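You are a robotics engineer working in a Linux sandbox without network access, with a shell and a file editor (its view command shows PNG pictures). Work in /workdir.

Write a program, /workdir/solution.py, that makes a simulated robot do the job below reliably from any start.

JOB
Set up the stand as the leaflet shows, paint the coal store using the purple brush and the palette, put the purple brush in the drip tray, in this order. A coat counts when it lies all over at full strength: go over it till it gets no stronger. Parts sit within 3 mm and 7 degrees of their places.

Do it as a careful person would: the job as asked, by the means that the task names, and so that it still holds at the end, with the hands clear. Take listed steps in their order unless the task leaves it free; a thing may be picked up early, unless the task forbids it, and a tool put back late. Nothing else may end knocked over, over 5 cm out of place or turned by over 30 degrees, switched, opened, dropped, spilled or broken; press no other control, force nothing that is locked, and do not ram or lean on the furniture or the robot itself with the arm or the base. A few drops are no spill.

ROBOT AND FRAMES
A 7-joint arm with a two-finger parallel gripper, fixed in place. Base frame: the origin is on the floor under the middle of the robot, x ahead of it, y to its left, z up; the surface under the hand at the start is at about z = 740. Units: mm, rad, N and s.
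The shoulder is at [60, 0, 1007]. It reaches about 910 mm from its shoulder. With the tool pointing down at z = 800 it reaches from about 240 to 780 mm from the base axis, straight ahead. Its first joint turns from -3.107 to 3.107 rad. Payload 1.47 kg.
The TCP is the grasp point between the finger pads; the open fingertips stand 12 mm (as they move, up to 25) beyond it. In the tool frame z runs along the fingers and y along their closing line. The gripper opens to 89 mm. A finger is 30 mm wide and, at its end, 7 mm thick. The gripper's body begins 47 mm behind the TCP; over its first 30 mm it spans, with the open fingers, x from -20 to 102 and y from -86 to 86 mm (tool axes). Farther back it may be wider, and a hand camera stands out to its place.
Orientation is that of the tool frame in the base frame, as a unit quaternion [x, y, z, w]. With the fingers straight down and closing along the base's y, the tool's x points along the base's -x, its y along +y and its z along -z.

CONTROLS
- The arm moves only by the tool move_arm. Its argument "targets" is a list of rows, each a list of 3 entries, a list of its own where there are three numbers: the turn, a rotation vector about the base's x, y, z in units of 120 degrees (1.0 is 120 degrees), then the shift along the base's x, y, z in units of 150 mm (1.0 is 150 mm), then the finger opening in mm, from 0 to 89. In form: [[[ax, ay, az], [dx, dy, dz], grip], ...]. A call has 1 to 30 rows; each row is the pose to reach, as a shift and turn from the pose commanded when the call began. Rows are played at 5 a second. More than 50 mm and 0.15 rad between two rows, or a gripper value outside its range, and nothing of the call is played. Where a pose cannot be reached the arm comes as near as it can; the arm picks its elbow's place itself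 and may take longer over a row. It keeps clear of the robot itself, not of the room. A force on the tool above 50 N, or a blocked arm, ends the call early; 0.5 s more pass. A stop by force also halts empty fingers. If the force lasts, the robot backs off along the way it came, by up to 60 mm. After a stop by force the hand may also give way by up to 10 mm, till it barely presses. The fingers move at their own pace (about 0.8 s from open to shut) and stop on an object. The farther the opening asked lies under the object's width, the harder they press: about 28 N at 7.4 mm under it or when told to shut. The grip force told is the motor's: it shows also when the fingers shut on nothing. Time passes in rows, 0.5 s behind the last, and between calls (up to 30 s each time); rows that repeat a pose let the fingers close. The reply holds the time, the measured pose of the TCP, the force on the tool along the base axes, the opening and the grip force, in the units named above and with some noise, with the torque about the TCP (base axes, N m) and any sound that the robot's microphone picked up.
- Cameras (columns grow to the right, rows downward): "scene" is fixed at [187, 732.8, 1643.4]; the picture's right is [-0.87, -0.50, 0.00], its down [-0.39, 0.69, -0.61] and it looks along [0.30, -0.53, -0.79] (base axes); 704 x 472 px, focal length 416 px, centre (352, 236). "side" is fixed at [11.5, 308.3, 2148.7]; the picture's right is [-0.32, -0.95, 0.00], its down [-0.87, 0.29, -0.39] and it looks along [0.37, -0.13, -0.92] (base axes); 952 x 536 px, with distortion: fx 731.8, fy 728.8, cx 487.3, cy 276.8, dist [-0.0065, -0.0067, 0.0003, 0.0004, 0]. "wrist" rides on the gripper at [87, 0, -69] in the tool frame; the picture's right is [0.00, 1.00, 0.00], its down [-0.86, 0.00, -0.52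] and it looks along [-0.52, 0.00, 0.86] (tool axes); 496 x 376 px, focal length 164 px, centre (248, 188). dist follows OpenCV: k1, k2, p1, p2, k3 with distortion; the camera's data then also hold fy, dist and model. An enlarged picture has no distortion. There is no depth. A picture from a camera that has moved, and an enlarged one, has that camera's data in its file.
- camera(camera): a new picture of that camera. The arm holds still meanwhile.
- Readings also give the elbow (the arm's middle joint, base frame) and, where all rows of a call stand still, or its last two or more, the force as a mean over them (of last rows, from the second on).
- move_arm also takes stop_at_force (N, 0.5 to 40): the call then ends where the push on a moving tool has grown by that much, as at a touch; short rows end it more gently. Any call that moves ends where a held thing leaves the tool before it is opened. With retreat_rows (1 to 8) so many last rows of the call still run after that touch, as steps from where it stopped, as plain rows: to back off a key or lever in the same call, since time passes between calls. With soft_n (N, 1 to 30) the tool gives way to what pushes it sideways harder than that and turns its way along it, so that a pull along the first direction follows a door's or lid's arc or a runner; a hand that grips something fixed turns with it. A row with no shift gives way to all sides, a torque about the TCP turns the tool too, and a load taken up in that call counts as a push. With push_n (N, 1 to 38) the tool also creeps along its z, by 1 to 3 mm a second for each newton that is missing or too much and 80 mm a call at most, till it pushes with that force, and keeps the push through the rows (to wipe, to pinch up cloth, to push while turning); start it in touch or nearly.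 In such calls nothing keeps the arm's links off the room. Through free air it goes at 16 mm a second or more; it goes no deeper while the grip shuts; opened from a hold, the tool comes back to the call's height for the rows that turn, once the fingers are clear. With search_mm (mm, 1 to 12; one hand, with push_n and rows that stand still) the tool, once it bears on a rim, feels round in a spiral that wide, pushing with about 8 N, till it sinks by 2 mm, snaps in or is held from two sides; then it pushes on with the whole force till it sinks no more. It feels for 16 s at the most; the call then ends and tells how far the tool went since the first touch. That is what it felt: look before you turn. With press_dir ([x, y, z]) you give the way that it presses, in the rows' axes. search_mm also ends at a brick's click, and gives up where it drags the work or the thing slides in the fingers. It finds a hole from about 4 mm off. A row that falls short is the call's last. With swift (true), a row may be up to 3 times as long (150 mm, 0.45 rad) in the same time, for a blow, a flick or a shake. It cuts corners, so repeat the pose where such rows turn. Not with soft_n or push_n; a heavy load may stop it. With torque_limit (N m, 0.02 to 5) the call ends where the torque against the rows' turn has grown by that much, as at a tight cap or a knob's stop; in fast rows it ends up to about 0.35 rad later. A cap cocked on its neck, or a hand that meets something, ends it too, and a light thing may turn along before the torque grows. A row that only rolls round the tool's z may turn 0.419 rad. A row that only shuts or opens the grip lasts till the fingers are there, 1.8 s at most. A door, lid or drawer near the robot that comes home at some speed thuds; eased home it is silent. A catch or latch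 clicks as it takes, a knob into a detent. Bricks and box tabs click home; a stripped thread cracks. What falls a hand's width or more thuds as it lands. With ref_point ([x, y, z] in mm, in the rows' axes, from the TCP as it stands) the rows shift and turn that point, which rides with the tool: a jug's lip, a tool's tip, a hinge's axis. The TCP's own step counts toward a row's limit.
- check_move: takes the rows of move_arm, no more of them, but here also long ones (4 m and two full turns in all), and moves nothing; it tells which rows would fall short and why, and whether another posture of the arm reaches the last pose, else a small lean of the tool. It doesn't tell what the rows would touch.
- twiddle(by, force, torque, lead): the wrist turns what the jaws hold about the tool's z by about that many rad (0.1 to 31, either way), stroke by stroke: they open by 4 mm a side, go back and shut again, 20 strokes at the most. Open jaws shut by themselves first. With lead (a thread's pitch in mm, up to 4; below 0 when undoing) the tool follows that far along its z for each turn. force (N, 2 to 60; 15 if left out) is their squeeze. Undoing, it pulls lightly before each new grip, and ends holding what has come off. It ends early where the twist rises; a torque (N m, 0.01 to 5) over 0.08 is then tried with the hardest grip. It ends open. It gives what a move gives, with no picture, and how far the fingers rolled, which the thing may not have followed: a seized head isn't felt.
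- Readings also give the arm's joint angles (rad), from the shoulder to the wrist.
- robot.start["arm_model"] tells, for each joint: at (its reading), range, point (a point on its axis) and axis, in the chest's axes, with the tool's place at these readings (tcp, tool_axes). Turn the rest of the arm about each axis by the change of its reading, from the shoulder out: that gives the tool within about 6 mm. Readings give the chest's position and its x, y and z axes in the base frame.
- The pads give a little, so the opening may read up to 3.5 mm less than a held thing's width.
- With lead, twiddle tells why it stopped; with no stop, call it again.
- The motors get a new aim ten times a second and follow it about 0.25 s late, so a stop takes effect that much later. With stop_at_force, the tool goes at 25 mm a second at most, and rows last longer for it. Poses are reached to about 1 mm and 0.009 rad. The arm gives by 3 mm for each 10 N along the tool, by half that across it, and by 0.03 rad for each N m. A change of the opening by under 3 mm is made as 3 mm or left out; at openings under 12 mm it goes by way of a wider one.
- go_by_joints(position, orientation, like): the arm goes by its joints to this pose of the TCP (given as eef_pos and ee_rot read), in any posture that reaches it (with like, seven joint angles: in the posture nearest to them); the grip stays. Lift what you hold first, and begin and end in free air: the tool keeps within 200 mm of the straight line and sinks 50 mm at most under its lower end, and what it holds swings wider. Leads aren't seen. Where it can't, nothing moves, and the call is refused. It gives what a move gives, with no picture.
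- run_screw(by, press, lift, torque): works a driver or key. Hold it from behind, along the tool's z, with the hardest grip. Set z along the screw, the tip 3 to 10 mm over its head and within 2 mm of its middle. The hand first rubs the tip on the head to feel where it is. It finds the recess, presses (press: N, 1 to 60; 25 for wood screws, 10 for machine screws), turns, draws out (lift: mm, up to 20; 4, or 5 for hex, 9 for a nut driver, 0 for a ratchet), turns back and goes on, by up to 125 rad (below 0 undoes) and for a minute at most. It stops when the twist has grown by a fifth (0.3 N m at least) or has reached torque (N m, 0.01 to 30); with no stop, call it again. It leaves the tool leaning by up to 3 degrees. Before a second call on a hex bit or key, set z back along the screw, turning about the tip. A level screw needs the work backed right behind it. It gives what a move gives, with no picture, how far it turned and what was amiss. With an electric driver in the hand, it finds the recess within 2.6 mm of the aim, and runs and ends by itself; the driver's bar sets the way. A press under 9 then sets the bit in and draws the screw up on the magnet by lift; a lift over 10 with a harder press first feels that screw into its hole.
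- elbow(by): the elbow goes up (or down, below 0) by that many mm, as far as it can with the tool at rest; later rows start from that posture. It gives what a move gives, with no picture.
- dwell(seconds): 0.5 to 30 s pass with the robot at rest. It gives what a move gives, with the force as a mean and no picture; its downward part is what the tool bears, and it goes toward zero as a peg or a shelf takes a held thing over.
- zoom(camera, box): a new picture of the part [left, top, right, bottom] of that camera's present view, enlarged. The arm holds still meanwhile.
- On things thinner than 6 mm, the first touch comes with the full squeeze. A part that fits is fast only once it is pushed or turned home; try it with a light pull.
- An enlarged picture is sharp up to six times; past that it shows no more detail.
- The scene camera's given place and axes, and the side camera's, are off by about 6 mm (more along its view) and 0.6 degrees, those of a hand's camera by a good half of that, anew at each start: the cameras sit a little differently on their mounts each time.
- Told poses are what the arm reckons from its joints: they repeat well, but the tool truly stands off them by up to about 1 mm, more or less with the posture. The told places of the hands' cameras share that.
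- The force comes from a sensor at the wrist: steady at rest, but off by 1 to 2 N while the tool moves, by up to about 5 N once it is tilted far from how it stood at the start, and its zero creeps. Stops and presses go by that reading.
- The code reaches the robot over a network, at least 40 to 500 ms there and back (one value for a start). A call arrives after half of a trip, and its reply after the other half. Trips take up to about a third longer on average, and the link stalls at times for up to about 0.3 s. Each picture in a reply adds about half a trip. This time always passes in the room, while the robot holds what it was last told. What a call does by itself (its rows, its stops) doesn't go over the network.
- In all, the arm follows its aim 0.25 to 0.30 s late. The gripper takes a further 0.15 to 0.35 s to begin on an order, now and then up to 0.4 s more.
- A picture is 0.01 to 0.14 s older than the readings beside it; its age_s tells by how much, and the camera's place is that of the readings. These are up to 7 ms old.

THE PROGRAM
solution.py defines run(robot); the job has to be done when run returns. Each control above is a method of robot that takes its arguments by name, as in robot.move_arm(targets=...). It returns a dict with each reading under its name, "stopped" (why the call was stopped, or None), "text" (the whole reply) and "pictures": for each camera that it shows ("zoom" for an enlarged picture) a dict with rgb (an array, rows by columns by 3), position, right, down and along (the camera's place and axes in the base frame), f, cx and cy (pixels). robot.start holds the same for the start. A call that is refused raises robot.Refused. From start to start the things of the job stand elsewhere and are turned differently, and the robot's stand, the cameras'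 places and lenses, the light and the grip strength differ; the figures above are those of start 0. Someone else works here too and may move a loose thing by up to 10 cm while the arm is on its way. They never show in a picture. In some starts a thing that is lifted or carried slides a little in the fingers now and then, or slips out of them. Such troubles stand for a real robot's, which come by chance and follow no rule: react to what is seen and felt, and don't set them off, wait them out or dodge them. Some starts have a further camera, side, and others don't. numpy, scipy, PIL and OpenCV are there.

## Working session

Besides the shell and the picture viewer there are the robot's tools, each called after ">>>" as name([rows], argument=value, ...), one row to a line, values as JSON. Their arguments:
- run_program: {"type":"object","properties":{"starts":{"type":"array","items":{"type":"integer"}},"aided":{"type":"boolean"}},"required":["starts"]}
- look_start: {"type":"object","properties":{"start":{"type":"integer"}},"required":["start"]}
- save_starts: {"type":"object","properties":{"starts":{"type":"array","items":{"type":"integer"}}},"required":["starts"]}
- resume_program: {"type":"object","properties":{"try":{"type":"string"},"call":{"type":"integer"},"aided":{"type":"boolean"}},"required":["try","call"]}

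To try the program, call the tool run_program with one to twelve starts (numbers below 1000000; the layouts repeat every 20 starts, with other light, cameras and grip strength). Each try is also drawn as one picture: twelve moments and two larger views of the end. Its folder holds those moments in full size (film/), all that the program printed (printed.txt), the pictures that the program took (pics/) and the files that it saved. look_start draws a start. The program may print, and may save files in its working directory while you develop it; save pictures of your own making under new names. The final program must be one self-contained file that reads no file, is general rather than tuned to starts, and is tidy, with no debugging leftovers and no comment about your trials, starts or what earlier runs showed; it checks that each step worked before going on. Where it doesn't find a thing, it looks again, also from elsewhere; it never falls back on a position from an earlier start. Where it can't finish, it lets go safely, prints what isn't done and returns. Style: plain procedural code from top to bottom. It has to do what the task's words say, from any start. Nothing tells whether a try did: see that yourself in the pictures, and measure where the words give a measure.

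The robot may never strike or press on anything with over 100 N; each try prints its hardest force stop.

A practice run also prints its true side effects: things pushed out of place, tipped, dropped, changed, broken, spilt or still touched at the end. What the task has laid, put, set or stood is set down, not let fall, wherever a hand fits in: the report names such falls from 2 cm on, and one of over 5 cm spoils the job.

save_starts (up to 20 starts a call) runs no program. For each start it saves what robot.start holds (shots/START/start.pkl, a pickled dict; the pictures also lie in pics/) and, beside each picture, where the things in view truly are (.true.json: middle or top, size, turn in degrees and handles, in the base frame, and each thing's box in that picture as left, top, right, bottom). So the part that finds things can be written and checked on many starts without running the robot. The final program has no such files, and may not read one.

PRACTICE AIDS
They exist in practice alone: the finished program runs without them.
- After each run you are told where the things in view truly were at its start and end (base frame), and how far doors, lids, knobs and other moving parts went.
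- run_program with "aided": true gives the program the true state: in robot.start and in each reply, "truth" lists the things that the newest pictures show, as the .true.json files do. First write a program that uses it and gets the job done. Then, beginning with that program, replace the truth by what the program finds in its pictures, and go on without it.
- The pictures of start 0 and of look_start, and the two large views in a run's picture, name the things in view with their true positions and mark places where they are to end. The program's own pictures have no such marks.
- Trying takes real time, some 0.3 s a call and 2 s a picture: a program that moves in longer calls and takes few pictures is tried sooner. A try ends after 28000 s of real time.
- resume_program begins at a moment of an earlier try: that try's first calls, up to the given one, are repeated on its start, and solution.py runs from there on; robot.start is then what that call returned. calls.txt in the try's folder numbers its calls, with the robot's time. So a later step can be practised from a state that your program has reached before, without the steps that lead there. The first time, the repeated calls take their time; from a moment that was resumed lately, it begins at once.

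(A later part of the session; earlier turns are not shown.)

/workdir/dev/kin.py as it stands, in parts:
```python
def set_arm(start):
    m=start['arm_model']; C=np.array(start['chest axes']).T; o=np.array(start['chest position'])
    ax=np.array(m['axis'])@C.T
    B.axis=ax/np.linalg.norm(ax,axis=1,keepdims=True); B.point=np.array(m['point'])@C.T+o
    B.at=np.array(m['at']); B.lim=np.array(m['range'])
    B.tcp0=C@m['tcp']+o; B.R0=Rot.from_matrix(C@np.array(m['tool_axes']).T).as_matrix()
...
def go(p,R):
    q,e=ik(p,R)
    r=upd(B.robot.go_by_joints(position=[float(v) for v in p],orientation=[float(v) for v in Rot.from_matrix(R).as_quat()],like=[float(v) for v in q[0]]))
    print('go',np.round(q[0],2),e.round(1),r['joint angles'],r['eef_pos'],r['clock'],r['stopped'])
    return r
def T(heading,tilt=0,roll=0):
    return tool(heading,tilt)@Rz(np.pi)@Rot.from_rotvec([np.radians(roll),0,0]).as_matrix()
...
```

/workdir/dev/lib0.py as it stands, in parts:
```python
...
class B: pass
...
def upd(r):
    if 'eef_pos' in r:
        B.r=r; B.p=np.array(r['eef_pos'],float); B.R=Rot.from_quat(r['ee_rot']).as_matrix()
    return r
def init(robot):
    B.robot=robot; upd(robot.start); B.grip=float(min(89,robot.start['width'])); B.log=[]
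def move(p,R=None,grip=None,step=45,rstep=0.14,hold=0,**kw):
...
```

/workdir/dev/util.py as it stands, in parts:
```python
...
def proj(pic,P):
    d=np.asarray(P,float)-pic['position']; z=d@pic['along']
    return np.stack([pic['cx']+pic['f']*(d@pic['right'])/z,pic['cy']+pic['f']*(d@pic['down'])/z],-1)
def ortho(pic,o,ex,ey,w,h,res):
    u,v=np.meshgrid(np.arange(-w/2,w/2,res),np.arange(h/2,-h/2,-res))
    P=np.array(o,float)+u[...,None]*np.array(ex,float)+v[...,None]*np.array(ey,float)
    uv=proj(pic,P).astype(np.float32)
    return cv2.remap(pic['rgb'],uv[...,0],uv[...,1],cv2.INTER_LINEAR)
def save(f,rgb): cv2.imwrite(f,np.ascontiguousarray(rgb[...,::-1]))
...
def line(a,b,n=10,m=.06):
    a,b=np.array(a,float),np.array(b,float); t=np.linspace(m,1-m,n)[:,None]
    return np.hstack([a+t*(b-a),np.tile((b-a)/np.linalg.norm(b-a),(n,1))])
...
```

View /tmp/a.png

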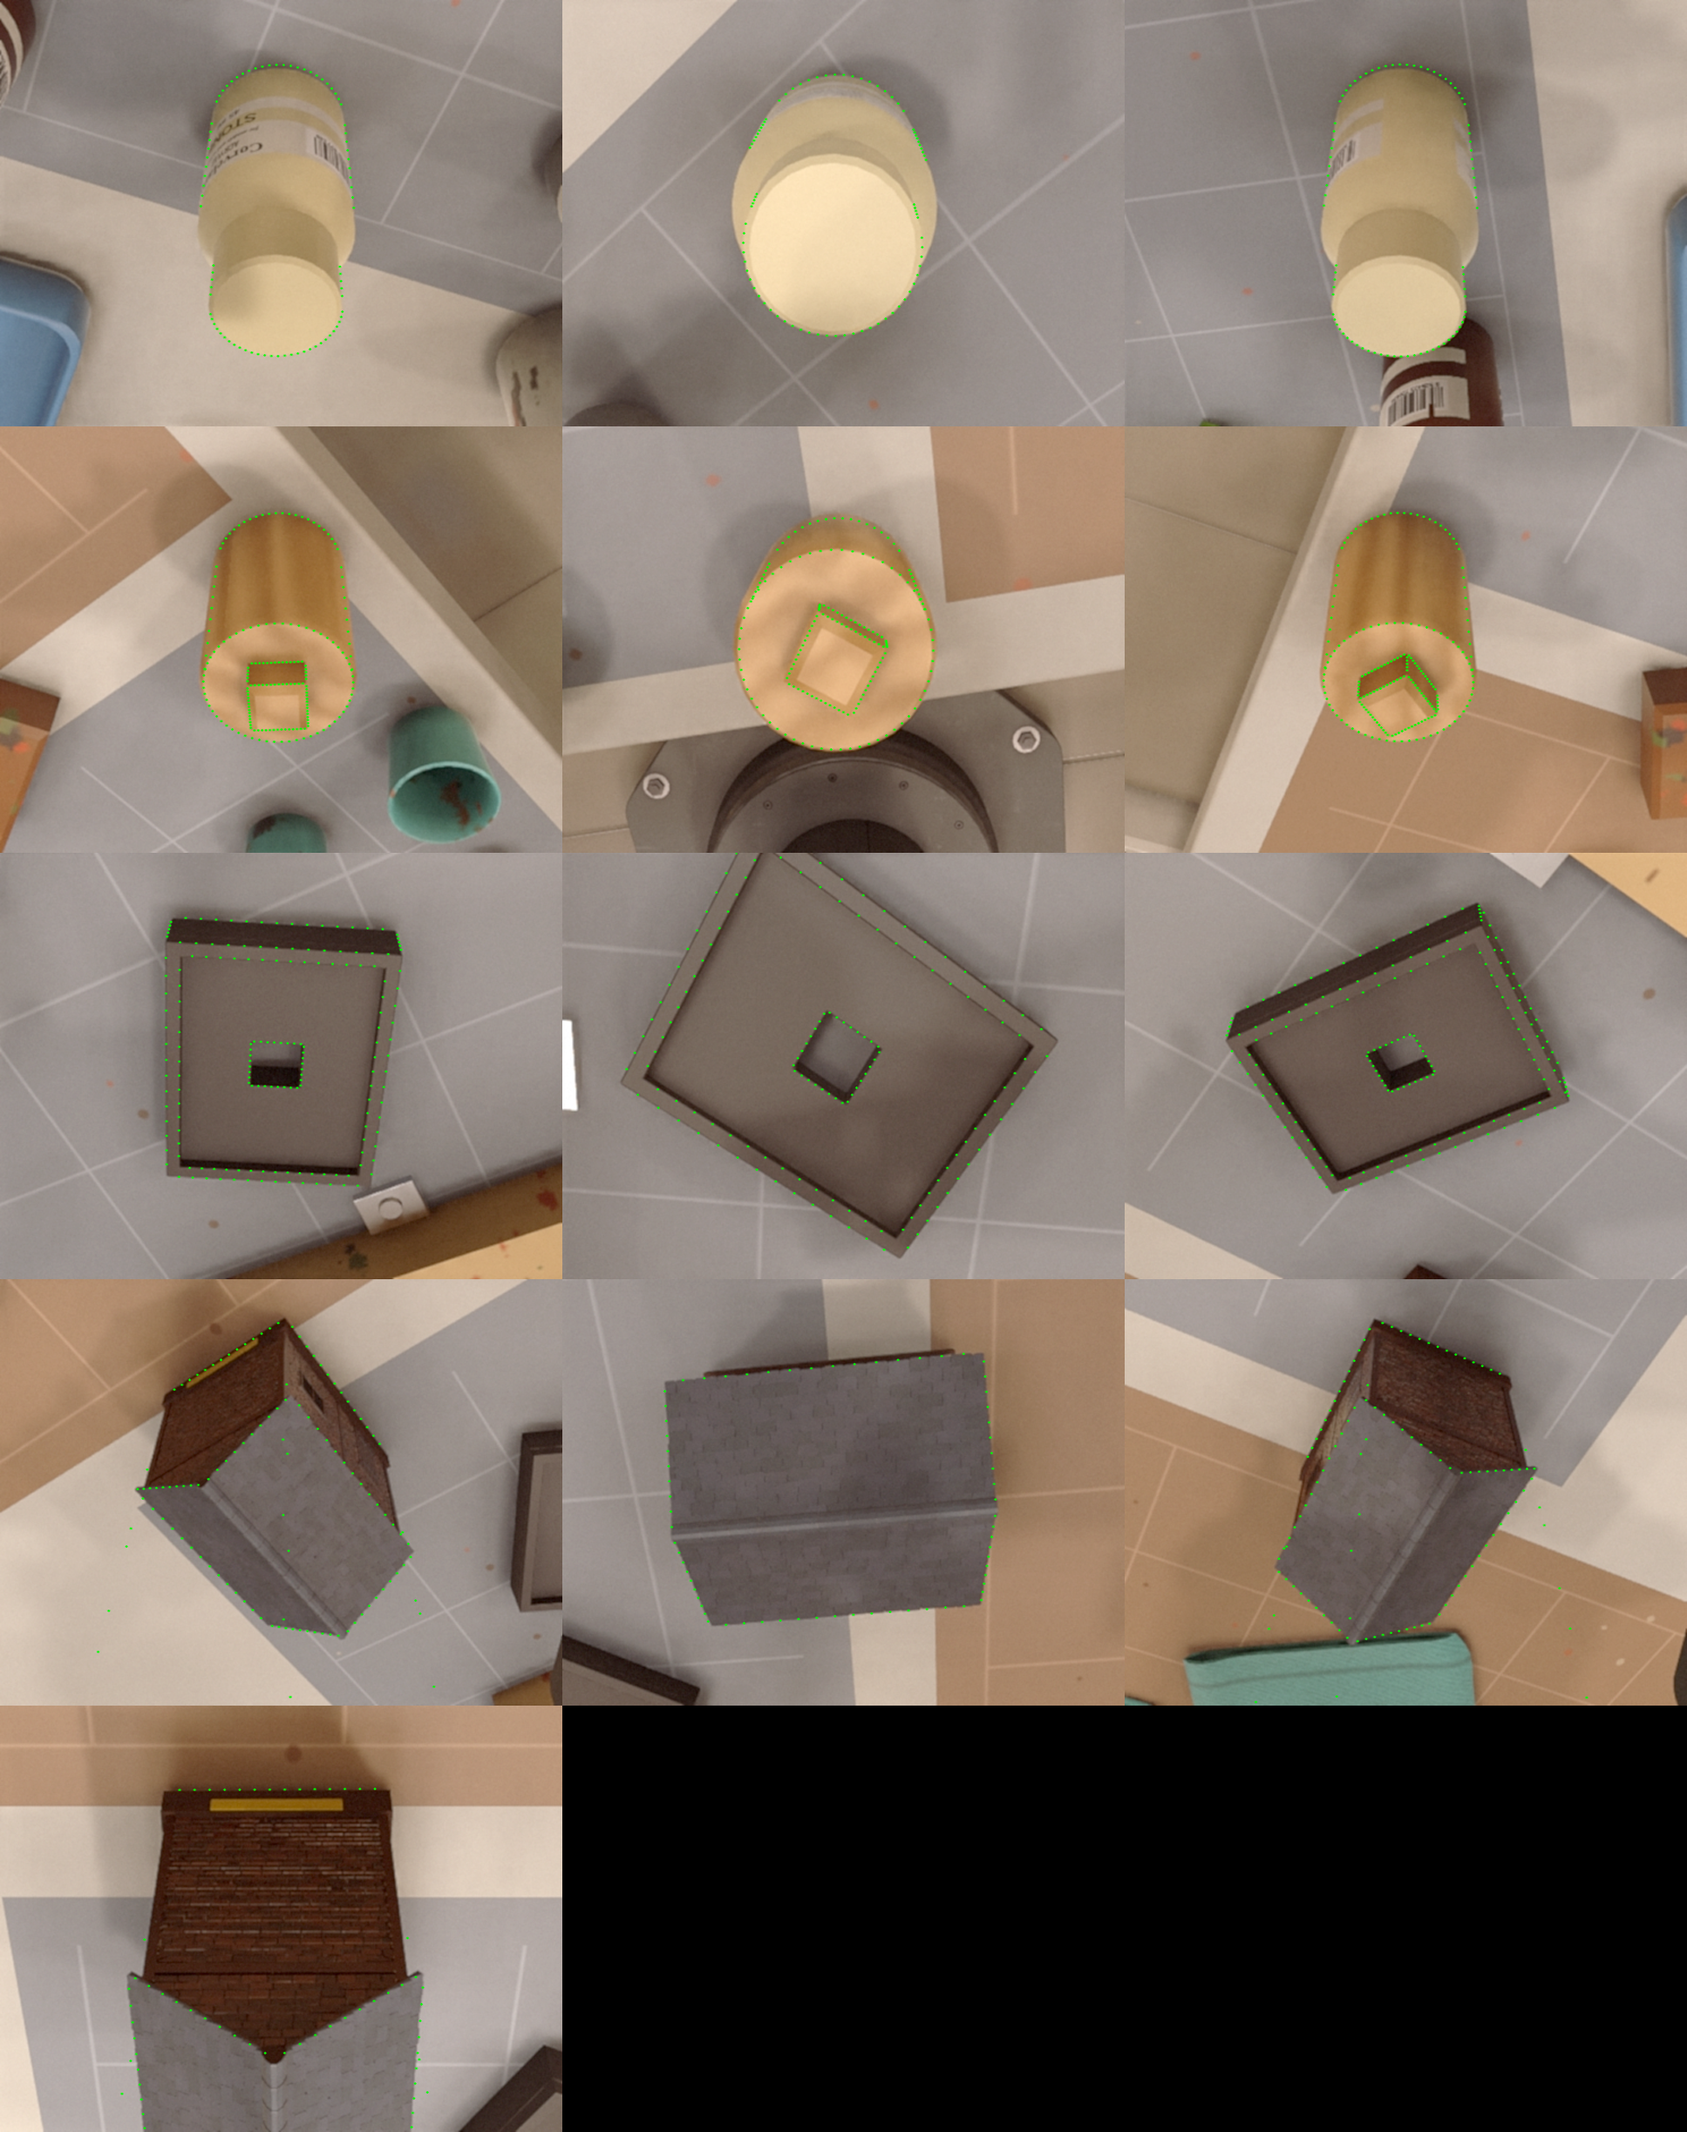

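```bash
cd /workdir; cat > /tmp/t2.py <<'E'
import sys; sys.path.insert(0,'dev')
from util import *
A=pickle.load(open('/tmp/all0.pkl','rb'))
def G(p,g=.55): return dict(p,rgb=(255*(p['rgb']/255.)**g).astype(np.uint8))
def grid(im,w,h,res,x0,y0):
    for x in np.arange(-200,200,5):
        u=int((x-x0+w/2)/res); cv2.line(im,(u,0),(u,8 if x%10 else 16),(0,255,0))
        if x%10==0: cv2.putText(im,str(x),(u-8,28),0,.35,(0,255,0))
        v=int((h/2-(x-y0))/res); cv2.line(im,(0,v),(8 if x%10 else 16,v),(0,255,0))
        if x%10==0: cv2.putText(im,str(x),(18,v+4),0,.35,(0,255,0))
    return im
ims=[]
g=[p for p in A if p['tag']=='gable'][0]
ims.append(grid(ortho(G(g,.45),[668.15,-44.5-28.5,739.7+35],[1,0,0],[0,0,1],60,80,.125),60,80,.125,0,35))
for k,c,i in (('cream',[500.19,540.09],2),('cup',[434.74,31.88],0),('handle',[373.94,-47.14],0)):
    p=[p for p in A if p['tag']==k][i]; d=p['position'][:2]-c; d/=np.linalg.norm(d)
    ims.append(grid(ortho(G(p,.8),[*c,739.7+35],[-d[1],d[0],0],[0,0,1],60,80,.125),60,80,.125,0,35))
row=np.hstack(ims); ims=[]
for k,c,i in (('rtip',[432,372-45],1),('rend',[432,372+45],1),('ptip',[474,166-45],1),('pend',[474,166+45],1)):
    p=[p for p in A if p['tag']==k][i]
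    ims.append(grid(ortho(G(p,.8),[*c,756],[0,-1,0],[1,0,0],96,30,.1),96,30,.1,45 if 'tip' in k else -45,0))
save('/tmp/a.png',np.vstack([row,np.hstack(ims[1::-1]),np.hstack(ims[:1:-1])]))
E
python3 /tmp/t2.py
```

```text
(no output)
```

View /tmp/a.png

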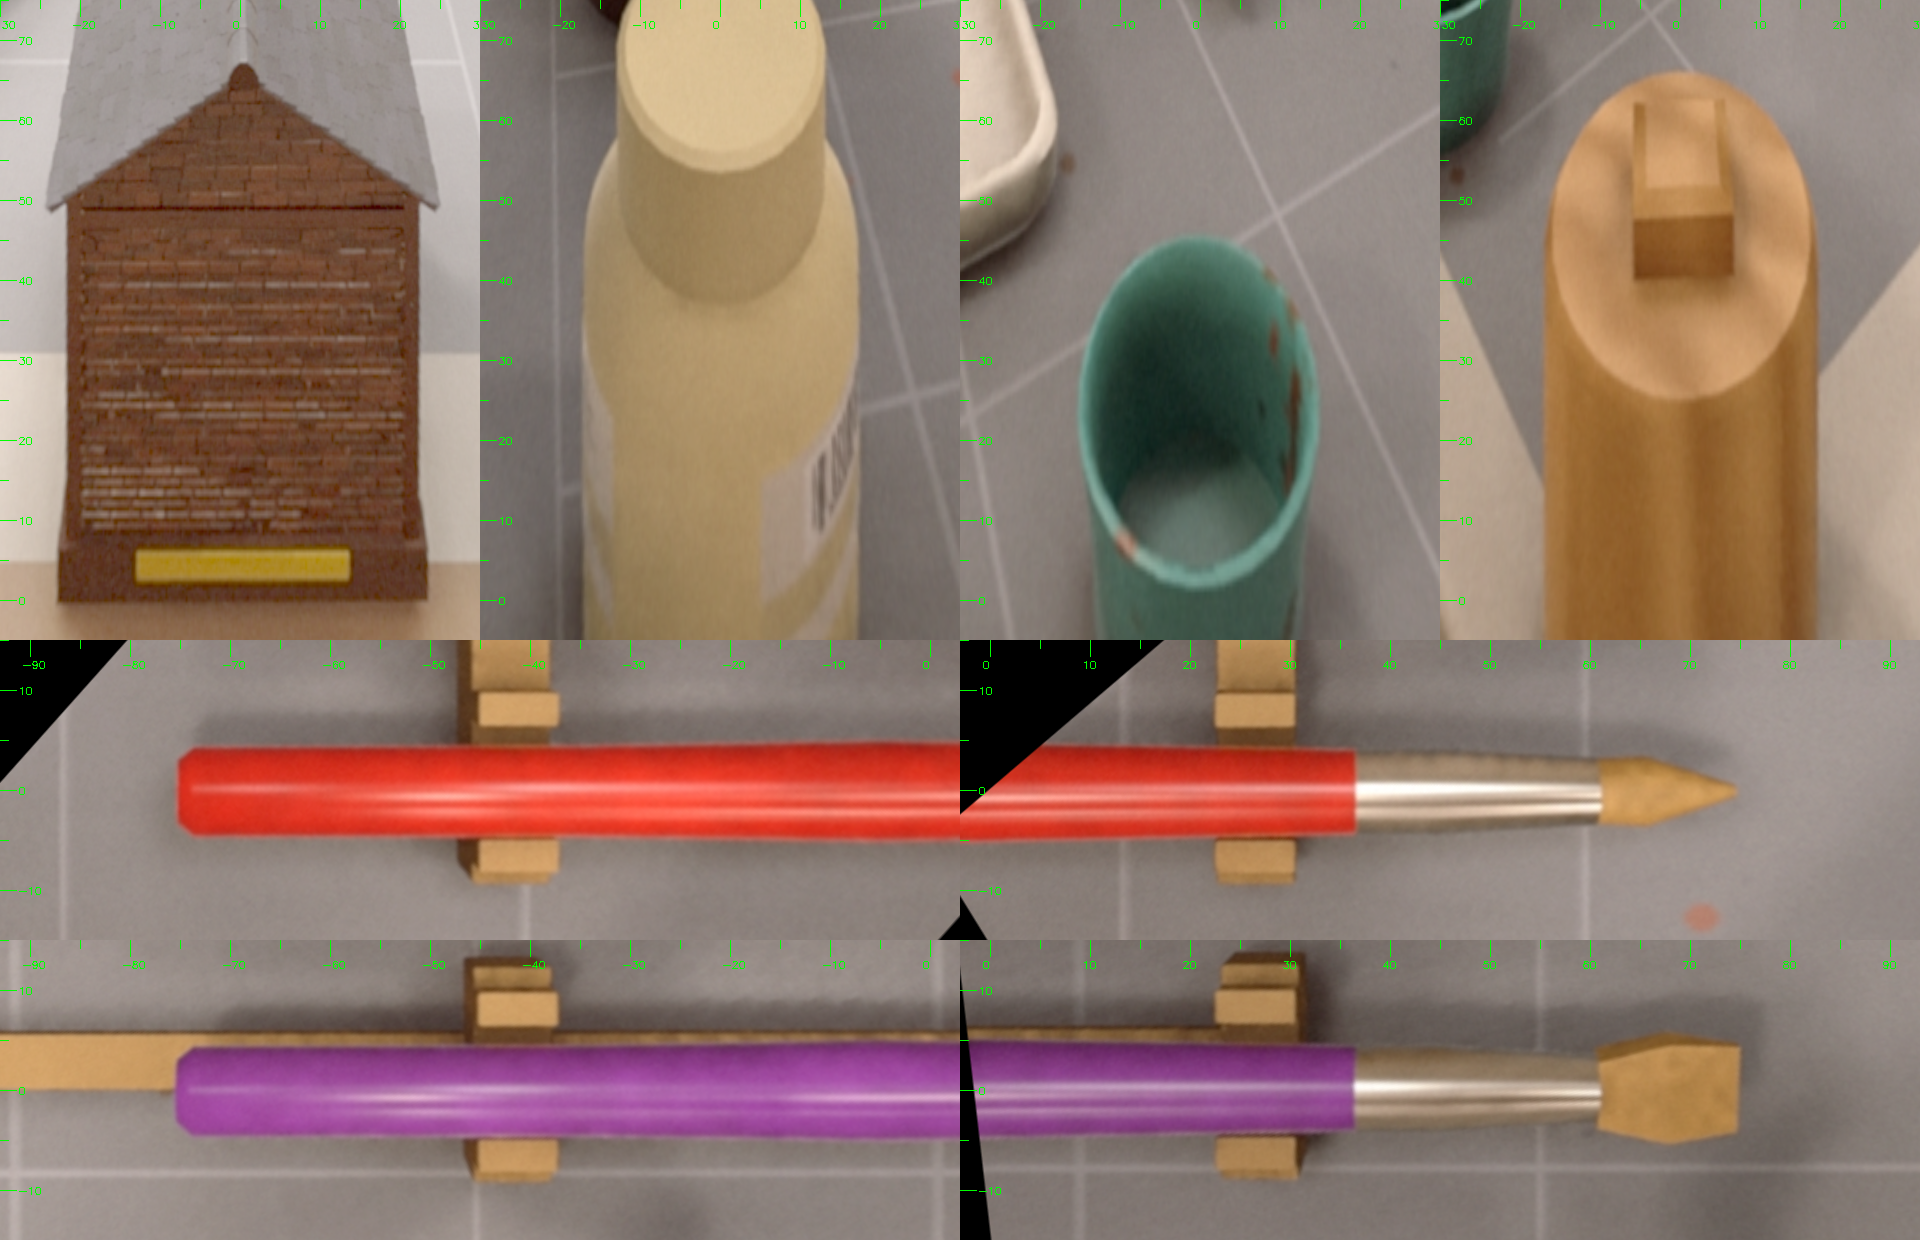

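```bash
cd /workdir; cat dev/lib0.py dev/kin.py > solution.py; cat >> solution.py <<'E'
def run(robot):
    np.set_printoptions(precision=2,suppress=True,linewidth=170)
    init(robot); set_arm(robot.start)
    go([520,260,1000],T(0))
    R=T(0)
    def err(p): return np.r_[B.p-p,np.degrees(Rot.from_matrix(B.R@R.T).as_rotvec())]
    for p in ([600,300,820],[560,150,800],[650,350,850]):
        p=np.array(p,float)
        for i in range(5):
            r=move(p,R,grip=30); print(i,err(p),r['clock'],r['width'])
        for i in range(2):
            upd(robot.dwell(seconds=0.5)); print('dw',err(p))
        p[2]-=10
        for i in range(3):
            r=move(p,R,step=3); print('down',i,err(p),r['clock'])
    move([597,266,820],R); move([597,266,795],R)
    for f,st in ((2,1),(2,5),(5,5),(3,2)):
        r=move([597,266,780],R,step=st,stop_at_force=f); print(r['text'])
        r=upd(robot.dwell(seconds=0.5)); print(B.p,r['wrist_force'])
        move([597,266,795],R)
    print(robot.check_move(targets=[[[0,0,0],[0,0,1],30],[[0,0,0],[3,0,1],30]]))
    print(robot.check_move(targets=[[[0,0,0],[0,0,1],30]]))
    r=move([597,266,780],R,step=2,stop_at_force=2)
    r=upd(robot.move_arm(targets=[[[0,0,0],[0,0,0],30]]*3,push_n=6,search_mm=3)); print(r['text'],r.keys())
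    move([597,266,830],R)
E

```

```text
(no output)
```

>>> run_program(starts=[0], aided=true)

```text
start 0: the program ran to its end; ended at 71 s after 50 calls; force stops 0; side effects: none; picture: runs/007_start0/film.png
truly, at the start (base frame, mm): stubby brown paint pot middle [581.0, 538.0, 775.0], turned 29.0 degrees; stubby red paint pot middle [674.0, 560.0, 775.0], turned 60.0 degrees; stubby cream paint pot middle [500.0, 540.0, 775.0], turned 64.0 degrees; stubby grey paint pot middle [415.0, 519.0, 775.0], turned -157.0 degrees; thimble cup middle [434.0, 32.0, 753.0], turned -80.0 degrees; thimble cup middle [375.0, 25.0, 753.0], turned 15.0 degrees; brush washing beaker middle [389.0, 586.0, 764.0], turned -92.0 degrees; dabbing sponge middle [617.0, 459.0, 755.0], turned -121.0 degrees; wooden painting handle middle [374.0, -47.0, 768.0], turned -36.0 degrees; model cradle middle [597.0, 45.0, 747.0], turned 151.0 degrees; coal store middle [668.0, -45.0, 774.0], turned 0.0 degrees; palette middle [480.0, -59.0, 749.0], turned -62.0 degrees; red round brush middle [432.0, 372.0, 756.0], turned 1.0 degrees; red round brush middle [474.0, 372.0, 756.0], turned 1.0 degrees; purple brush middle [474.0, 166.0, 756.0], turned 1.0 degrees; drip tray top [407.0, 164.0, 744.0], turned -90.0 degrees
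truly, at the end (base frame, mm): stubby brown paint pot middle [581.0, 538.0, 775.0], turned 29.0 degrees; stubby red paint pot middle [674.0, 560.0, 775.0], turned 60.0 degrees; stubby cream paint pot middle [500.0, 540.0, 775.0], turned 64.0 degrees; stubby grey paint pot middle [415.0, 519.0, 775.0], turned -157.0 degrees; thimble cup middle [434.0, 32.0, 753.0], turned -80.0 degrees; thimble cup middle [375.0, 25.0, 753.0], turned 15.0 degrees; brush washing beaker middle [389.0, 586.0, 764.0], turned -92.0 degrees; dabbing sponge middle [617.0, 459.0, 755.0], turned -121.0 degrees; wooden painting handle middle [374.0, -47.0, 768.0], turned -36.0 degrees; model cradle middle [597.0, 45.0, 747.0], turned 151.0 degrees; coal store middle [668.0, -45.0, 774.0], turned 0.0 degrees; palette middle [480.0, -59.0, 749.0], turned -62.0 degrees; red round brush middle [432.0, 372.0, 756.0], turned 1.0 degrees; red round brush middle [474.0, 372.0, 756.0], turned 1.0 degrees; purple brush middle [474.0, 166.0, 756.0], turned 1.0 degrees; drip tray top [407.0, 164.0, 744.0], turned -90.0 degrees
0]}, {'name': 'thimble cup', 'centre': [434.0, 32.0, 753.0], 'size': [30.0, 29.0, 26.0], 'yaw': -80.0, 'tilt': 0, 'foot_top_z': [740.0, 766.0]}, {'name': 'thimble cup', 'centre': [375.0, 25.0, 753.0], 'size': [30.0, 29.0, 26.0], 'yaw': 15.0, 'tilt': 0, 'foot_top_z': [740.0, 766.0]}, {'name': 'brush washing beaker', 'centre': [389.0, 586.0, 764.0], 'size': [44.0, 44.0, 48.0], 'yaw': -92.0, 'tilt': 0, 'foot_top_z': [740.0, 788.0]}, {'name': 'dabbing sponge', 'centre': [617.0, 459.0, 755.0], 'size': [20.0, 32.0, 30.0], 'yaw': -121.0, 'tilt': 0, 'foot_top_z': [740.0, 770.0]}, {'name': 'wooden painting handle', 'centre': [374.0, -47.0, 768.0], 'size': [34.0, 34.0, 57.0], 'yaw': -36.0, 'tilt':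 0, 'foot_top_z': [740.0, 797.0]}, {'name': 'model cradle', 'centre': [597.0, 45.0, 747.0], 'size': [54.0, 68.0, 14.0], 'yaw': 151.0, 'tilt': 0, 'foot_top_z': [740.0, 754.0]}, {'name': 'coal store', 'centre': [668.0, -45.0, 774.0], 'size': [49.0, 60.0, 69.0], 'yaw': 0.0, 'tilt': 0, 'foot_top_z': [740.0, 809.0]}, {'name': 'palette', 'centre': [480.0, -59.0, 749.0], 'size': [42.0, 52.0, 18.0], 'yaw': -62.0, 'tilt': 0, 'foot_top_z': [740.0, 758.0]}, {'name': 'red round brush', 'centre': [432.0, 372.0, 756.0], 'size': [10.0, 10.0, 150.0], 'yaw': 1.0, 'tilt': 90, 'foot_top_z': [750.0, 763.0]}, {'name': 'red round brush', 'centre': [474.0, 372.0, 756.0], 'size': [10.0, 10.0, 150.0], 'yaw': 1.0, 'tilt': 90, 'foot_top_z': [750.0, 763.0]}, {'name': 'purple brush', 'centre': [474.0, 166.0, 756.0], 'size': [10.0, 10.0, 150.0], 'yaw': 1.0, 'tilt': 90, 'foot_top_z': [750.0, 763.0]}, {'name': 'drip tray', 'top': [407.0, 164.0, 744.0], 'size': [172.0, 42.0], 'yaw': -90.0}], 'pictures': {}}
clock: 70.0
eef_pos: [599.3, 266.2, 786.8]
ee_rot: [1.0, 0.002, 0.0, 0.0]
wrist_force: [-1.1, -0.8, 6.8]
mean force: [-0.86, -0.7, 5.76]
wrist_torque: [0.05, 0.01, -0.02]
width: 30.1
grasp_force: 0.0
joint angles: [0.438, 0.656, 0.024, 1.655, -0.021, 0.831, 0.468]
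elbow: [259.0, 95.0, 1206.9]
joints allow a turn about the tool's z of: [3.142, -4.014]
the tool went since the first touch: [2.0, 0.3, -0.1]
chest position: [-0.1, -0.1, 1007.0]
chest axes: [[1.0, 0.0, 0.0002], [0.0, 1.0, 0.0001], [-0.0002, -0.0001, 1.0]] dict_keys(['stopped', 'text', 'clock', 'eef_pos', 'ee_rot', 'wrist_force', 'mean force', 'wrist_torque', 'width', 'grasp_force', 'joint angles', 'elbow', "joints allow a turn about the tool's z of", 'the tool went since the first touch', 'chest position', 'chest axes', 'truth', 'pictures'])
```

```bash
cd /workdir; grep -vE "^(chest|elbow|joint|width|grasp)" runs/007_start0/printed.txt | cut -c1-900
```

```text
go [ 0.51  0.18 -0.    1.73 -0.    1.24  0.51] [0.] [0.567, 0.183, -0.058, 1.721, 0.01, 1.241, 0.51] [520.4, 260.3, 999.3] 4.2 None
0 [-0.7  -0.9   0.3   0.   -0.23 -0.11] 5.9 30.4
1 [-0.1   0.8   0.8   0.11 -0.34 -0.11] 6.7 30.4
2 [ 0.4  -0.3  -0.2   0.34  0.34  0.46] 7.4 30.4
3 [ 0.3  -0.1  -0.1  -0.23  0.11 -0.11] 8.2 30.4
4 [ 0.1   0.2  -0.1  -0.11  0.11 -0.11] 9.0 30.4
dw [ 0.1   0.2  -0.1  -0.11  0.11 -0.11]
dw [ 0.1   0.2  -0.1  -0.11  0.11 -0.11]
down 0 [-0.5  -0.1  -0.3   0.11 -0.34 -0.11] 12.5
down 1 [ 0.    0.1   0.4  -0.23  0.11  0.46] 13.3
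down 2 [ 0.2  -0.3   0.4   0.34  0.   -0.23] 14.0
0 [ 0.3   0.   -0.4   0.23  0.   -0.23] 15.6 30.4
1 [ 0.    0.2  -0.7  -0.34 -0.23  0.34] 16.3 30.4
2 [ 0.1   0.3   0.7   0.23  0.   -0.23] 17.1 30.4
3 [-1.   -0.4  -0.8   0.23  0.11 -0.23] 17.9 30.4
4 [ 0.5  -0.1   1.   -0.46  0.34  0.34] 18.6 30.4
dw [ 0.4   0.    1.   -0.46  0.34  0.34]
dw [ 0.4   0.    1.   -0.46  0.34  0.34]
down 0 [ 0.4   0.   -0.3  -0.34 -0.23 -0.23] 22.1
down 1 [-0.2   0.7   0.3   0.23  0.    0.34] 22.9
down 2 [ 0.4  -0.2   0.1   0.23  0.   -0.23] 23.7
0 [-0.6  -0.7  -0.7  -0.    0.11  0.23] 25.6 30.4
1 [-0.4  -0.1   0.2  -0.    0.23 -0.23] 26.4 30.4
2 [ 0.1   0.5   0.1  -0.23 -0.23 -0.  ] 27.2 30.4
3 [ 0.7  -0.1   0.1  -0.11 -0.23 -0.  ] 28.0 30.4
4 [-0.6   0.1   0.3   0.34  0.   -0.  ] 28.8 30.4
dw [-0.6   0.    0.1   0.34  0.11 -0.  ]
dw [-0.6   0.    0.1   0.34  0.11 -0.  ]
down 0 [-0.2  -0.3  -1.2  -0.23 -0.11 -0.  ] 32.3
down 1 [-0.1   0.3   0.9   0.34  0.11 -0.  ] 33.1
down 2 [ 0.4   0.1   0.2  -0.23 -0.23 -0.  ] 33.8
clock: 38.9
eef_pos: [597.4, 266.3, 787.0]
ee_rot: [1.0, 0.0, 0.002, 0.002]
wrist_force: [-0.4, -0.5, 0.6]
wrist_torque: [0.04, -0.04, 0.01]
stopped in row 12: the force on the tool changed by as much as was asked; the commanded pose now lies on the row's line, as far along as the tool got
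[597.5 266.4 787. ] [-0.3, -0.4, 0.3]
clock: 42.0
eef_pos: [596.8, 265.5, 786.7]
ee_rot: [1.0, 0.0, -0.004, 0.0]
wrist_force: [-0.6, -0.1, 0.8]
wrist_torque: [-0.01, -0.03, -0.01]
stopped in row 3: the force on the tool changed by as much as was asked; the commanded pose now lies on the row's line, as far along as the tool got
[597.  265.6 786.7] [-0.3, -0.1, 0.4]
clock: 45.3
eef_pos: [597.3, 267.0, 786.9]
ee_rot: [1.0, 0.0, 0.002, 0.001]
wrist_force: [-0.6, -0.3, 1.1]
wrist_torque: [0.02, 0.02, 0.03]
stopped in row 4: the force on the tool changed by as much as was asked; the commanded pose now lies on the row's line, as far along as the tool got
[597.4 267.  786.9] [-0.2, -0.1, 0.4]
clock: 49.0
eef_pos: [597.4, 265.2, 786.9]
ee_rot: [1.0, 0.0, 0.0, -0.003]
wrist_force: [0.0, -0.2, 0.3]
wrist_torque: [0.02, 0.02, -0.01]
stopped in row 7: the force on the tool changed by as much as was asked; the commanded pose now lies on the row's line, as far along as the tool got
[596.8 266.1 786.9] [0.1, -0.4, 0.0]
{'stopped': None, 'text': 'would fall short: row 2 (row 2: the arm is stretched; short by 341.0 mm and 0.0 rad; no clear posture reaches the last pose from here)', 'would fall short': 'row 2 (row 2: the arm is stretched; short by 341.0 mm and 0.0 rad; no clear posture reaches the last pose from here)', 'truth': [{'name': 'stubby brown paint pot', 'centre': [581.0, 538.0, 775.0], 'size': [34.0, 34.0, 70.0], 'yaw': 29.0, 'tilt': 0, 'foot_top_z': [740.0, 810.0]}, {'name': 'stubby red paint pot', 'centre': [674.0, 560.0, 775.0], 'size': [34.0, 34.0, 70.0], 'yaw': 60.0, 'tilt': 0, 'foot_top_z': [740.0, 810.0]}, {'name': 'stubby cream paint pot', 'centre': [500.0, 540.0, 775.0], 'size': [34.0, 34.0, 70.0], 'yaw': 64.0, 'tilt': 0, 'foot_top_z': [740.0, 810.0]}, {'name': 'stubby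 grey paint pot', 'centre': [415.0, 519.0, 775.0], 'size': [34.0, 34.0, 70.0], 'yaw': -157.0, 'tilt': 0, 'foot_top_z': 
{'stopped': None, 'text': 'every row is in reach', 'every row is in reach': '', 'truth': [{'name': 'stubby brown paint pot', 'centre': [581.0, 538.0, 775.0], 'size': [34.0, 34.0, 70.0], 'yaw': 29.0, 'tilt': 0, 'foot_top_z': [740.0, 810.0]}, {'name': 'stubby red paint pot', 'centre': [674.0, 560.0, 775.0], 'size': [34.0, 34.0, 70.0], 'yaw': 60.0, 'tilt': 0, 'foot_top_z': [740.0, 810.0]}, {'name': 'stubby cream paint pot', 'centre': [500.0, 540.0, 775.0], 'size': [34.0, 34.0, 70.0], 'yaw': 64.0, 'tilt': 0, 'foot_top_z': [740.0, 810.0]}, {'name': 'stubby grey paint pot', 'centre': [415.0, 519.0, 775.0], 'size': [34.0, 34.0, 70.0], 'yaw': -157.0, 'tilt': 0, 'foot_top_z': [740.0, 810.0]}, {'name': 'thimble cup', 'centre': [434.0, 32.0, 753.0], 'size': [30.0, 29.0, 26.0], 'yaw': -80.0, 'tilt': 0, 'foot_top_z': [740.0, 766.0]}, {'name': 'thimble cup', 'centre': [375.0, 25.0, 753.0], 'size': [30
clock: 70.0
eef_pos: [599.3, 266.2, 786.8]
ee_rot: [1.0, 0.002, 0.0, 0.0]
wrist_force: [-1.1, -0.8, 6.8]
mean force: [-0.86, -0.7, 5.76]
wrist_torque: [0.05, 0.01, -0.02]
the tool went since the first touch: [2.0, 0.3, -0.1]
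```

```bash
cd /workdir; cat dev/lib0.py dev/kin.py > solution.py; cat >> solution.py <<'E'
def run(robot):
    np.set_printoptions(precision=2,suppress=True,linewidth=170)
    init(robot); set_arm(robot.start)
    R=T(0); go([520,260,1000],R);  go([597,266,850],R)
    cmd=np.array([597,266,850.])
    def step(d,n=1,g=30,hold=0,**kw):
        d=np.array(d,float); cmd[:]+=d
        rows=[[[0,0,0],list(d*(i+1)/n/150),g] for i in range(n)]
        r=upd(robot.move_arm(targets=rows+rows[-1:]*hold,**kw))
        print(d,n,g,hold,kw,np.r_[B.p-cmd,np.degrees(Rot.from_matrix(B.R@R.T).as_rotvec())],r['clock'],r['stopped'],r['wrist_force'])
    for i in range(4): step([0,0,0])
    step([0,0,0],g=50); step([0,0,0],g=30)
    for s in (.02,.1,.3,1,3):
        for i in range(4): step([s*(-1)**i,0,0])
    for i in range(4): step([0,0,-10],10)
    for i in range(4): step([0,0,10*(-1)**i],5,hold=5)
    for i in range(4): step([0,0,10*(-1)**i],5,soft_n=1)
    for i in range(3):
        step([0,0,0],1,push_n=3,press_dir=[0,0,-1])
    step([0,0,0],6,push_n=3,press_dir=[0,0,-1])
    step([0,0,0],6,push_n=3,press_dir=[0,0,-1])
    step([0,0,0])
    step([0,0,20],2)
    step([0,0,0],1,push_n=3,press_dir=[0,0,-1],search_mm=2)
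    step([0,0,20],2)
E

```

```text
(no output)
```

>>> run_program(starts=[0], aided=true)

```text
start 0: the program ran to its end; ended at 83 s after 49 calls; force stops 0; side effects: none; picture: runs/008_start0/film.png
truly, at the start (base frame, mm): stubby brown paint pot middle [581.0, 538.0, 775.0], turned 29.0 degrees; stubby red paint pot middle [674.0, 560.0, 775.0], turned 60.0 degrees; stubby cream paint pot middle [500.0, 540.0, 775.0], turned 64.0 degrees; stubby grey paint pot middle [415.0, 519.0, 775.0], turned -157.0 degrees; thimble cup middle [434.0, 32.0, 753.0], turned -80.0 degrees; thimble cup middle [375.0, 25.0, 753.0], turned 15.0 degrees; brush washing beaker middle [389.0, 586.0, 764.0], turned -92.0 degrees; dabbing sponge middle [617.0, 459.0, 755.0], turned -121.0 degrees; wooden painting handle middle [374.0, -47.0, 768.0], turned -36.0 degrees; model cradle middle [597.0, 45.0, 747.0], turned 151.0 degrees; coal store middle [668.0, -45.0, 774.0], turned 0.0 degrees; palette middle [480.0, -59.0, 749.0], turned -62.0 degrees; red round brush middle [432.0, 372.0, 756.0], turned 1.0 degrees; red round brush middle [474.0, 372.0, 756.0], turned 1.0 degrees; purple brush middle [474.0, 166.0, 756.0], turned 1.0 degrees; drip tray top [407.0, 164.0, 744.0], turned -90.0 degrees
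truly, at the end (base frame, mm): stubby brown paint pot middle [581.0, 538.0, 775.0], turned 29.0 degrees; stubby red paint pot middle [674.0, 560.0, 775.0], turned 60.0 degrees; stubby cream paint pot middle [500.0, 540.0, 775.0], turned 64.0 degrees; stubby grey paint pot middle [415.0, 519.0, 775.0], turned -157.0 degrees; thimble cup middle [434.0, 32.0, 753.0], turned -80.0 degrees; thimble cup middle [375.0, 25.0, 753.0], turned 15.0 degrees; brush washing beaker middle [389.0, 586.0, 764.0], turned -92.0 degrees; dabbing sponge middle [617.0, 459.0, 755.0], turned -121.0 degrees; wooden painting handle middle [374.0, -47.0, 768.0], turned -36.0 degrees; model cradle middle [597.0, 45.0, 747.0], turned 151.0 degrees; coal store middle [668.0, -45.0, 774.0], turned 0.0 degrees; palette middle [480.0, -59.0, 749.0], turned -62.0 degrees; red round brush middle [432.0, 372.0, 756.0], turned 1.0 degrees; red round brush middle [474.0, 372.0, 756.0], turned 1.0 degrees; purple brush middle [474.0, 166.0, 756.0], turned 1.0 degrees; drip tray top [407.0, 164.0, 744.0], turned -90.0 degrees
 [-0.3, 0.1, -0.1]
[-3.  0.  0.] 1 30 0 {} [ 0.    0.6  -0.2  -0.11  0.11  0.11] 25.6 None [-0.3, -0.2, -0.1]
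[3. 0. 0.] 1 30 0 {} [-0.4  -0.5  -0.4  -0.11  0.11  0.11] 26.4 None [-0.6, -0.3, 0.2]
[-3.  0.  0.] 1 30 0 {} [-0.4   0.4   0.   -0.11  0.11  0.11] 27.1 None [-0.1, -0.2, -0.2]
[  0.   0. -10.] 10 30 0 {} [ 0.1   0.4   0.3  -0.11  0.11  0.11] 29.8 None [-0.4, -0.3, -0.4]
[  0.   0. -10.] 10 30 0 {} [-0.2   0.4   0.5  -0.11  0.11  0.11] 32.4 None [-0.1, -0.1, 0.3]
[  0.   0. -10.] 10 30 0 {} [-0.3   0.3   0.   -0.11  0.11  0.11] 35.0 None [-0.1, -0.3, -0.4]
[  0.   0. -10.] 10 30 0 {} [ 0.    0.7  -0.6  -0.11  0.11  0.11] 37.6 None [-0.1, -0.3, -0.2]
[ 0.  0. 10.] 5 30 5 {} [-0.2   0.4   0.   -0.11  0.11  0.11] 40.1 None [-0.4, -0.4, -0.1]
[  0.   0. -10.] 5 30 5 {} [-0.1   0.9   0.6  -0.11  0.11  0.11] 42.7 None [-0.2, 0.1, 0.0]
[ 0.  0. 10.] 5 30 5 {} [-0.1  -0.2  -0.4  -0.11  0.11  0.11] 45.3 None [-0.4, 0.0, -0.1]
[  0.   0. -10.] 5 30 5 {} [ 0.   -0.4  -0.1  -0.11  0.11  0.11] 47.9 None [0.0, -0.4, 0.1]
[ 0.  0. 10.] 5 30 0 {'soft_n': 1} [ 0.1  -0.1   0.2  -0.11  0.11  0.11] 49.5 None [-0.3, -0.3, -0.1]
[  0.   0. -10.] 5 30 0 {'soft_n': 1} [ 0.1   0.1  -0.1  -0.11  0.11  0.11] 51.0 None [-0.1, -0.5, -0.1]
[ 0.  0. 10.] 5 30 0 {'soft_n': 1} [-0.1   0.1  -0.1  -0.11  0.11  0.11] 52.6 None [-0.3, 0.0, -0.3]
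[  0.   0. -10.] 5 30 0 {'soft_n': 1} [ 0.4   0.4  -0.4  -0.11  0.11  0.11] 54.2 None [-0.2, -0.4, 0.1]
[0. 0. 0.] 1 30 0 {'push_n': 3, 'press_dir': [0, 0, -1]} [ 0.1  -0.1  -1.4  -0.11  0.11  0.11] 55.0 None [-0.1, -0.1, 0.1]
[0. 0. 0.] 1 30 0 {'push_n': 3, 'press_dir': [0, 0, -1]} [ 0.1   0.   -2.6  -0.11  0.11  0.11] 55.7 None [0.0, -0.3, -0.3]
[0. 0. 0.] 1 30 0 {'push_n': 3, 'press_dir': [0, 0, -1]} [ 0.    0.   -3.7  -0.11  0.11  0.11] 56.5 None [-0.1, -0.1, 0.1]
[0. 0. 0.] 6 30 0 {'push_n': 3, 'press_dir': [0, 0, -1]} [  0.     0.   -12.2   -0.11   0.11   0.11] 58.3 None [-0.1, 0.1, 0.0]
[0. 0. 0.] 6 30 0 {'push_n': 3, 'press_dir': [0, 0, -1]} [  0.     0.2  -20.7   -0.11   0.11   0.11] 60.0 None [-0.2, -0.1, -0.1]
[0. 0. 0.] 1 30 0 {} [  0.     0.2  -20.7   -0.11   0.11   0.11] 60.8 None [-0.2, 0.1, -0.1]
[ 0.  0. 20.] 2 30 0 {} [ -0.2   -0.2  -20.8   -0.11   0.11   0.11] 61.8 None [-0.2, 0.2, -0.4]
[0. 0. 0.] 1 30 0 {'push_n': 3, 'press_dir': [0, 0, -1], 'search_mm': 2} [ -0.7   -1.7  -43.2   -0.34  -0.11  -1.03] 82.0 None [0.5, -1.2, 1.8]
[ 0.  0. 20.] 2 30 0 {} [ -1.3   -0.2  -43.5   -0.34  -0.     0.11] 83.0 None [-0.3, 0.0, -0.4]
```

```bash
cd /workdir; cat runs/008_start0/printed.txt | cut -c1-300
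```

```text
go [ 0.51  0.18 -0.    1.73 -0.    1.24  0.51] [0.] [0.527, 0.18, -0.014, 1.726, 0.002, 1.239, 0.511] [520.3, 259.8, 1000.1] 4.2 None
go [ 0.46  0.55 -0.    1.63 -0.    0.96  0.46] [0.] [0.478, 0.553, -0.021, 1.625, 0.014, 0.969, 0.449] [596.8, 266.1, 850.0] 5.4 None
[0. 0. 0.] 1 30 0 {} [-0.4   0.1   0.1  -0.11  0.11  0.11] 7.0 None [-0.3, 0.3, 0.1]
[0. 0. 0.] 1 30 0 {} [-0.4   0.1   0.1  -0.11  0.11  0.11] 7.7 None [-0.2, 0.3, 0.0]
[0. 0. 0.] 1 30 0 {} [-0.4   0.1   0.1  -0.11  0.11  0.11] 8.5 None [-0.4, 0.2, 0.2]
[0. 0. 0.] 1 30 0 {} [-0.4   0.1   0.1  -0.11  0.11  0.11] 9.3 None [-0.2, 0.4, 0.0]
[0. 0. 0.] 1 50 0 {} [-0.4   0.1   0.1  -0.11  0.11  0.11] 10.5 None [-0.2, 0.3, 0.1]
[0. 0. 0.] 1 30 0 {} [-0.4   0.1   0.1  -0.11  0.11  0.11] 11.6 None [-0.2, 0.3, 0.0]
[0.02 0.   0.  ] 1 30 0 {} [-0.42  0.1   0.1  -0.11  0.11  0.11] 12.4 None [-0.2, 0.3, 0.1]
[-0.02  0.    0.  ] 1 30 0 {} [-0.4   0.1   0.1  -0.11  0.11  0.11] 13.2 None [-0.2, 0.3, 0.1]
[0.02 0.   0.  ] 1 30 0 {} [-0.42  0.1   0.1  -0.11  0.11  0.11] 14.0 None [-0.3, 0.3, 0.1]
[-0.02  0.    0.  ] 1 30 0 {} [-0.4   0.1   0.1  -0.11  0.11  0.11] 14.7 None [-0.1, 0.4, 0.0]
[0.1 0.  0. ] 1 30 0 {} [-0.5   0.1   0.1  -0.11  0.11  0.11] 15.5 None [-0.2, 0.3, 0.1]
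[-0.1  0.   0. ] 1 30 0 {} [-0.4   0.1   0.1  -0.11  0.11  0.11] 16.3 None [-0.3, 0.5, 0.0]
[0.1 0.  0. ] 1 30 0 {} [-0.5   0.1   0.1  -0.11  0.11  0.11] 17.1 None [-0.3, 0.4, 0.0]
[-0.1  0.   0. ] 1 30 0 {} [-0.4   0.1   0.1  -0.11  0.11  0.11] 17.9 None [-0.3, 0.4, 0.0]
[0.3 0.  0. ] 1 30 0 {} [-0.1   0.4   0.2  -0.11  0.11  0.11] 18.6 None [-0.6, 0.1, 0.3]
[-0.3  0.   0. ] 1 30 0 {} [-0.3   0.1   0.1  -0.11  0.11  0.11] 19.4 None [-0.5, 0.2, -0.8]
[0.3 0.  0. ] 1 30 0 {} [ 0.1   0.3   0.1  -0.11  0.11  0.11] 20.2 None [-0.1, 0.5, -0.6]
[-0.3  0.   0. ] 1 30 0 {} [-0.4   0.    0.1  -0.11  0.11  0.11] 20.9 None [-0.5, 0.1, -0.6]
[1. 0. 0.] 1 30 0 {} [ 0.3   0.    0.2  -0.11  0.11  0.11] 21.7 None [-0.9, 0.0, -0.5]
[-1.  0.  0.] 1 30 0 {} [-0.1   0.1   0.1  -0.11  0.11  0.11] 22.5 None [-0.4, 0.0, -0.1]
[1. 0. 0.] 1 30 0 {} [ 0.3  -0.3  -0.1  -0.11  0.11  0.11] 23.3 None [-0.4, -0.3, -0.1]
[-1.  0.  0.] 1 30 0 {} [ 0.    0.1   0.3  -0.11  0.11  0.11] 24.1 None [-0.3, 0.1, -0.2]
[3. 0. 0.] 1 30 0 {} [ 0.3  -0.1  -0.1  -0.11  0.11  0.11] 24.8 None [-0.3, 0.1, -0.1]
[-3.  0.  0.] 1 30 0 {} [ 0.    0.6  -0.2  -0.11  0.11  0.11] 25.6 None [-0.3, -0.2, -0.1]
[3. 0. 0.] 1 30 0 {} [-0.4  -0.5  -0.4  -0.11  0.11  0.11] 26.4 None [-0.6, -0.3, 0.2]
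[-3.  0.  0.] 1 30 0 {} [-0.4   0.4   0.   -0.11  0.11  0.11] 27.1 None [-0.1, -0.2, -0.2]
[  0.   0. -10.] 10 30 0 {} [ 0.1   0.4   0.3  -0.11  0.11  0.11] 29.8 None [-0.4, -0.3, -0.4]
[  0.   0. -10.] 10 30 0 {} [-0.2   0.4   0.5  -0.11  0.11  0.11] 32.4 None [-0.1, -0.1, 0.3]
[  0.   0. -10.] 10 30 0 {} [-0.3   0.3   0.   -0.11  0.11  0.11] 35.0 None [-0.1, -0.3, -0.4]
[  0.   0. -10.] 10 30 0 {} [ 0.    0.7  -0.6  -0.11  0.11  0.11] 37.6 None [-0.1, -0.3, -0.2]
[ 0.  0. 10.] 5 30 5 {} [-0.2   0.4   0.   -0.11  0.11  0.11] 40.1 None [-0.4, -0.4, -0.1]
[  0.   0. -10.] 5 30 5 {} [-0.1   0.9   0.6  -0.11  0.11  0.11] 42.7 None [-0.2, 0.1, 0.0]
[ 0.  0. 10.] 5 30 5 {} [-0.1  -0.2  -0.4  -0.11  0.11  0.11] 45.3 None [-0.4, 0.0, -0.1]
[  0.   0. -10.] 5 30 5 {} [ 0.   -0.4  -0.1  -0.11  0.11  0.11] 47.9 None [0.0, -0.4, 0.1]
[ 0.  0. 10.] 5 30 0 {'soft_n': 1} [ 0.1  -0.1   0.2  -0.11  0.11  0.11] 49.5 None [-0.3, -0.3, -0.1]
[  0.   0. -10.] 5 30 0 {'soft_n': 1} [ 0.1   0.1  -0.1  -0.11  0.11  0.11] 51.0 None [-0.1, -0.5, -0.1]
[ 0.  0. 10.] 5 30 0 {'soft_n': 1} [-0.1   0.1  -0.1  -0.11  0.11  0.11] 52.6 None [-0.3, 0.0, -0.3]
[  0.   0. -10.] 5 30 0 {'soft_n': 1} [ 0.4   0.4  -0.4  -0.11  0.11  0.11] 54.2 None [-0.2, -0.4, 0.1]
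[0. 0. 0.] 1 30 0 {'push_n': 3, 'press_dir': [0, 0, -1]} [ 0.1  -0.1  -1.4  -0.11  0.11  0.11] 55.0 None [-0.1, -0.1, 0.1]
[0. 0. 0.] 1 30 0 {'push_n': 3, 'press_dir': [0, 0, -1]} [ 0.1   0.   -2.6  -0.11  0.11  0.11] 55.7 None [0.0, -0.3, -0.3]
[0. 0. 0.] 1 30 0 {'push_n': 3, 'press_dir': [0, 0, -1]} [ 0.    0.   -3.7  -0.11  0.11  0.11] 56.5 None [-0.1, -0.1, 0.1]
[0. 0. 0.] 6 30 0 {'push_n': 3, 'press_dir': [0, 0, -1]} [  0.     0.   -12.2   -0.11   0.11   0.11] 58.3 None [-0.1, 0.1, 0.0]
[0. 0. 0.] 6 30 0 {'push_n': 3, 'press_dir': [0, 0, -1]} [  0.     0.2  -20.7   -0.11   0.11   0.11] 60.0 None [-0.2, -0.1, -0.1]
[0. 0. 0.] 1 30 0 {} [  0.     0.2  -20.7   -0.11   0.11   0.11] 60.8 None [-0.2, 0.1, -0.1]
[ 0.  0. 20.] 2 30 0 {} [ -0.2   -0.2  -20.8   -0.11   0.11   0.11] 61.8 None [-0.2, 0.2, -0.4]
[0. 0. 0.] 1 30 0 {'push_n': 3, 'press_dir': [0, 0, -1], 'search_mm': 2} [ -0.7   -1.7  -43.2   -0.34  -0.11  -1.03] 82.0 None [0.5, -1.2, 1.8]
[ 0.  0. 20.] 2 30 0 {} [ -1.3   -0.2  -43.5   -0.34  -0.     0.11] 83.0 None [-0.3, 0.0, -0.4]
```

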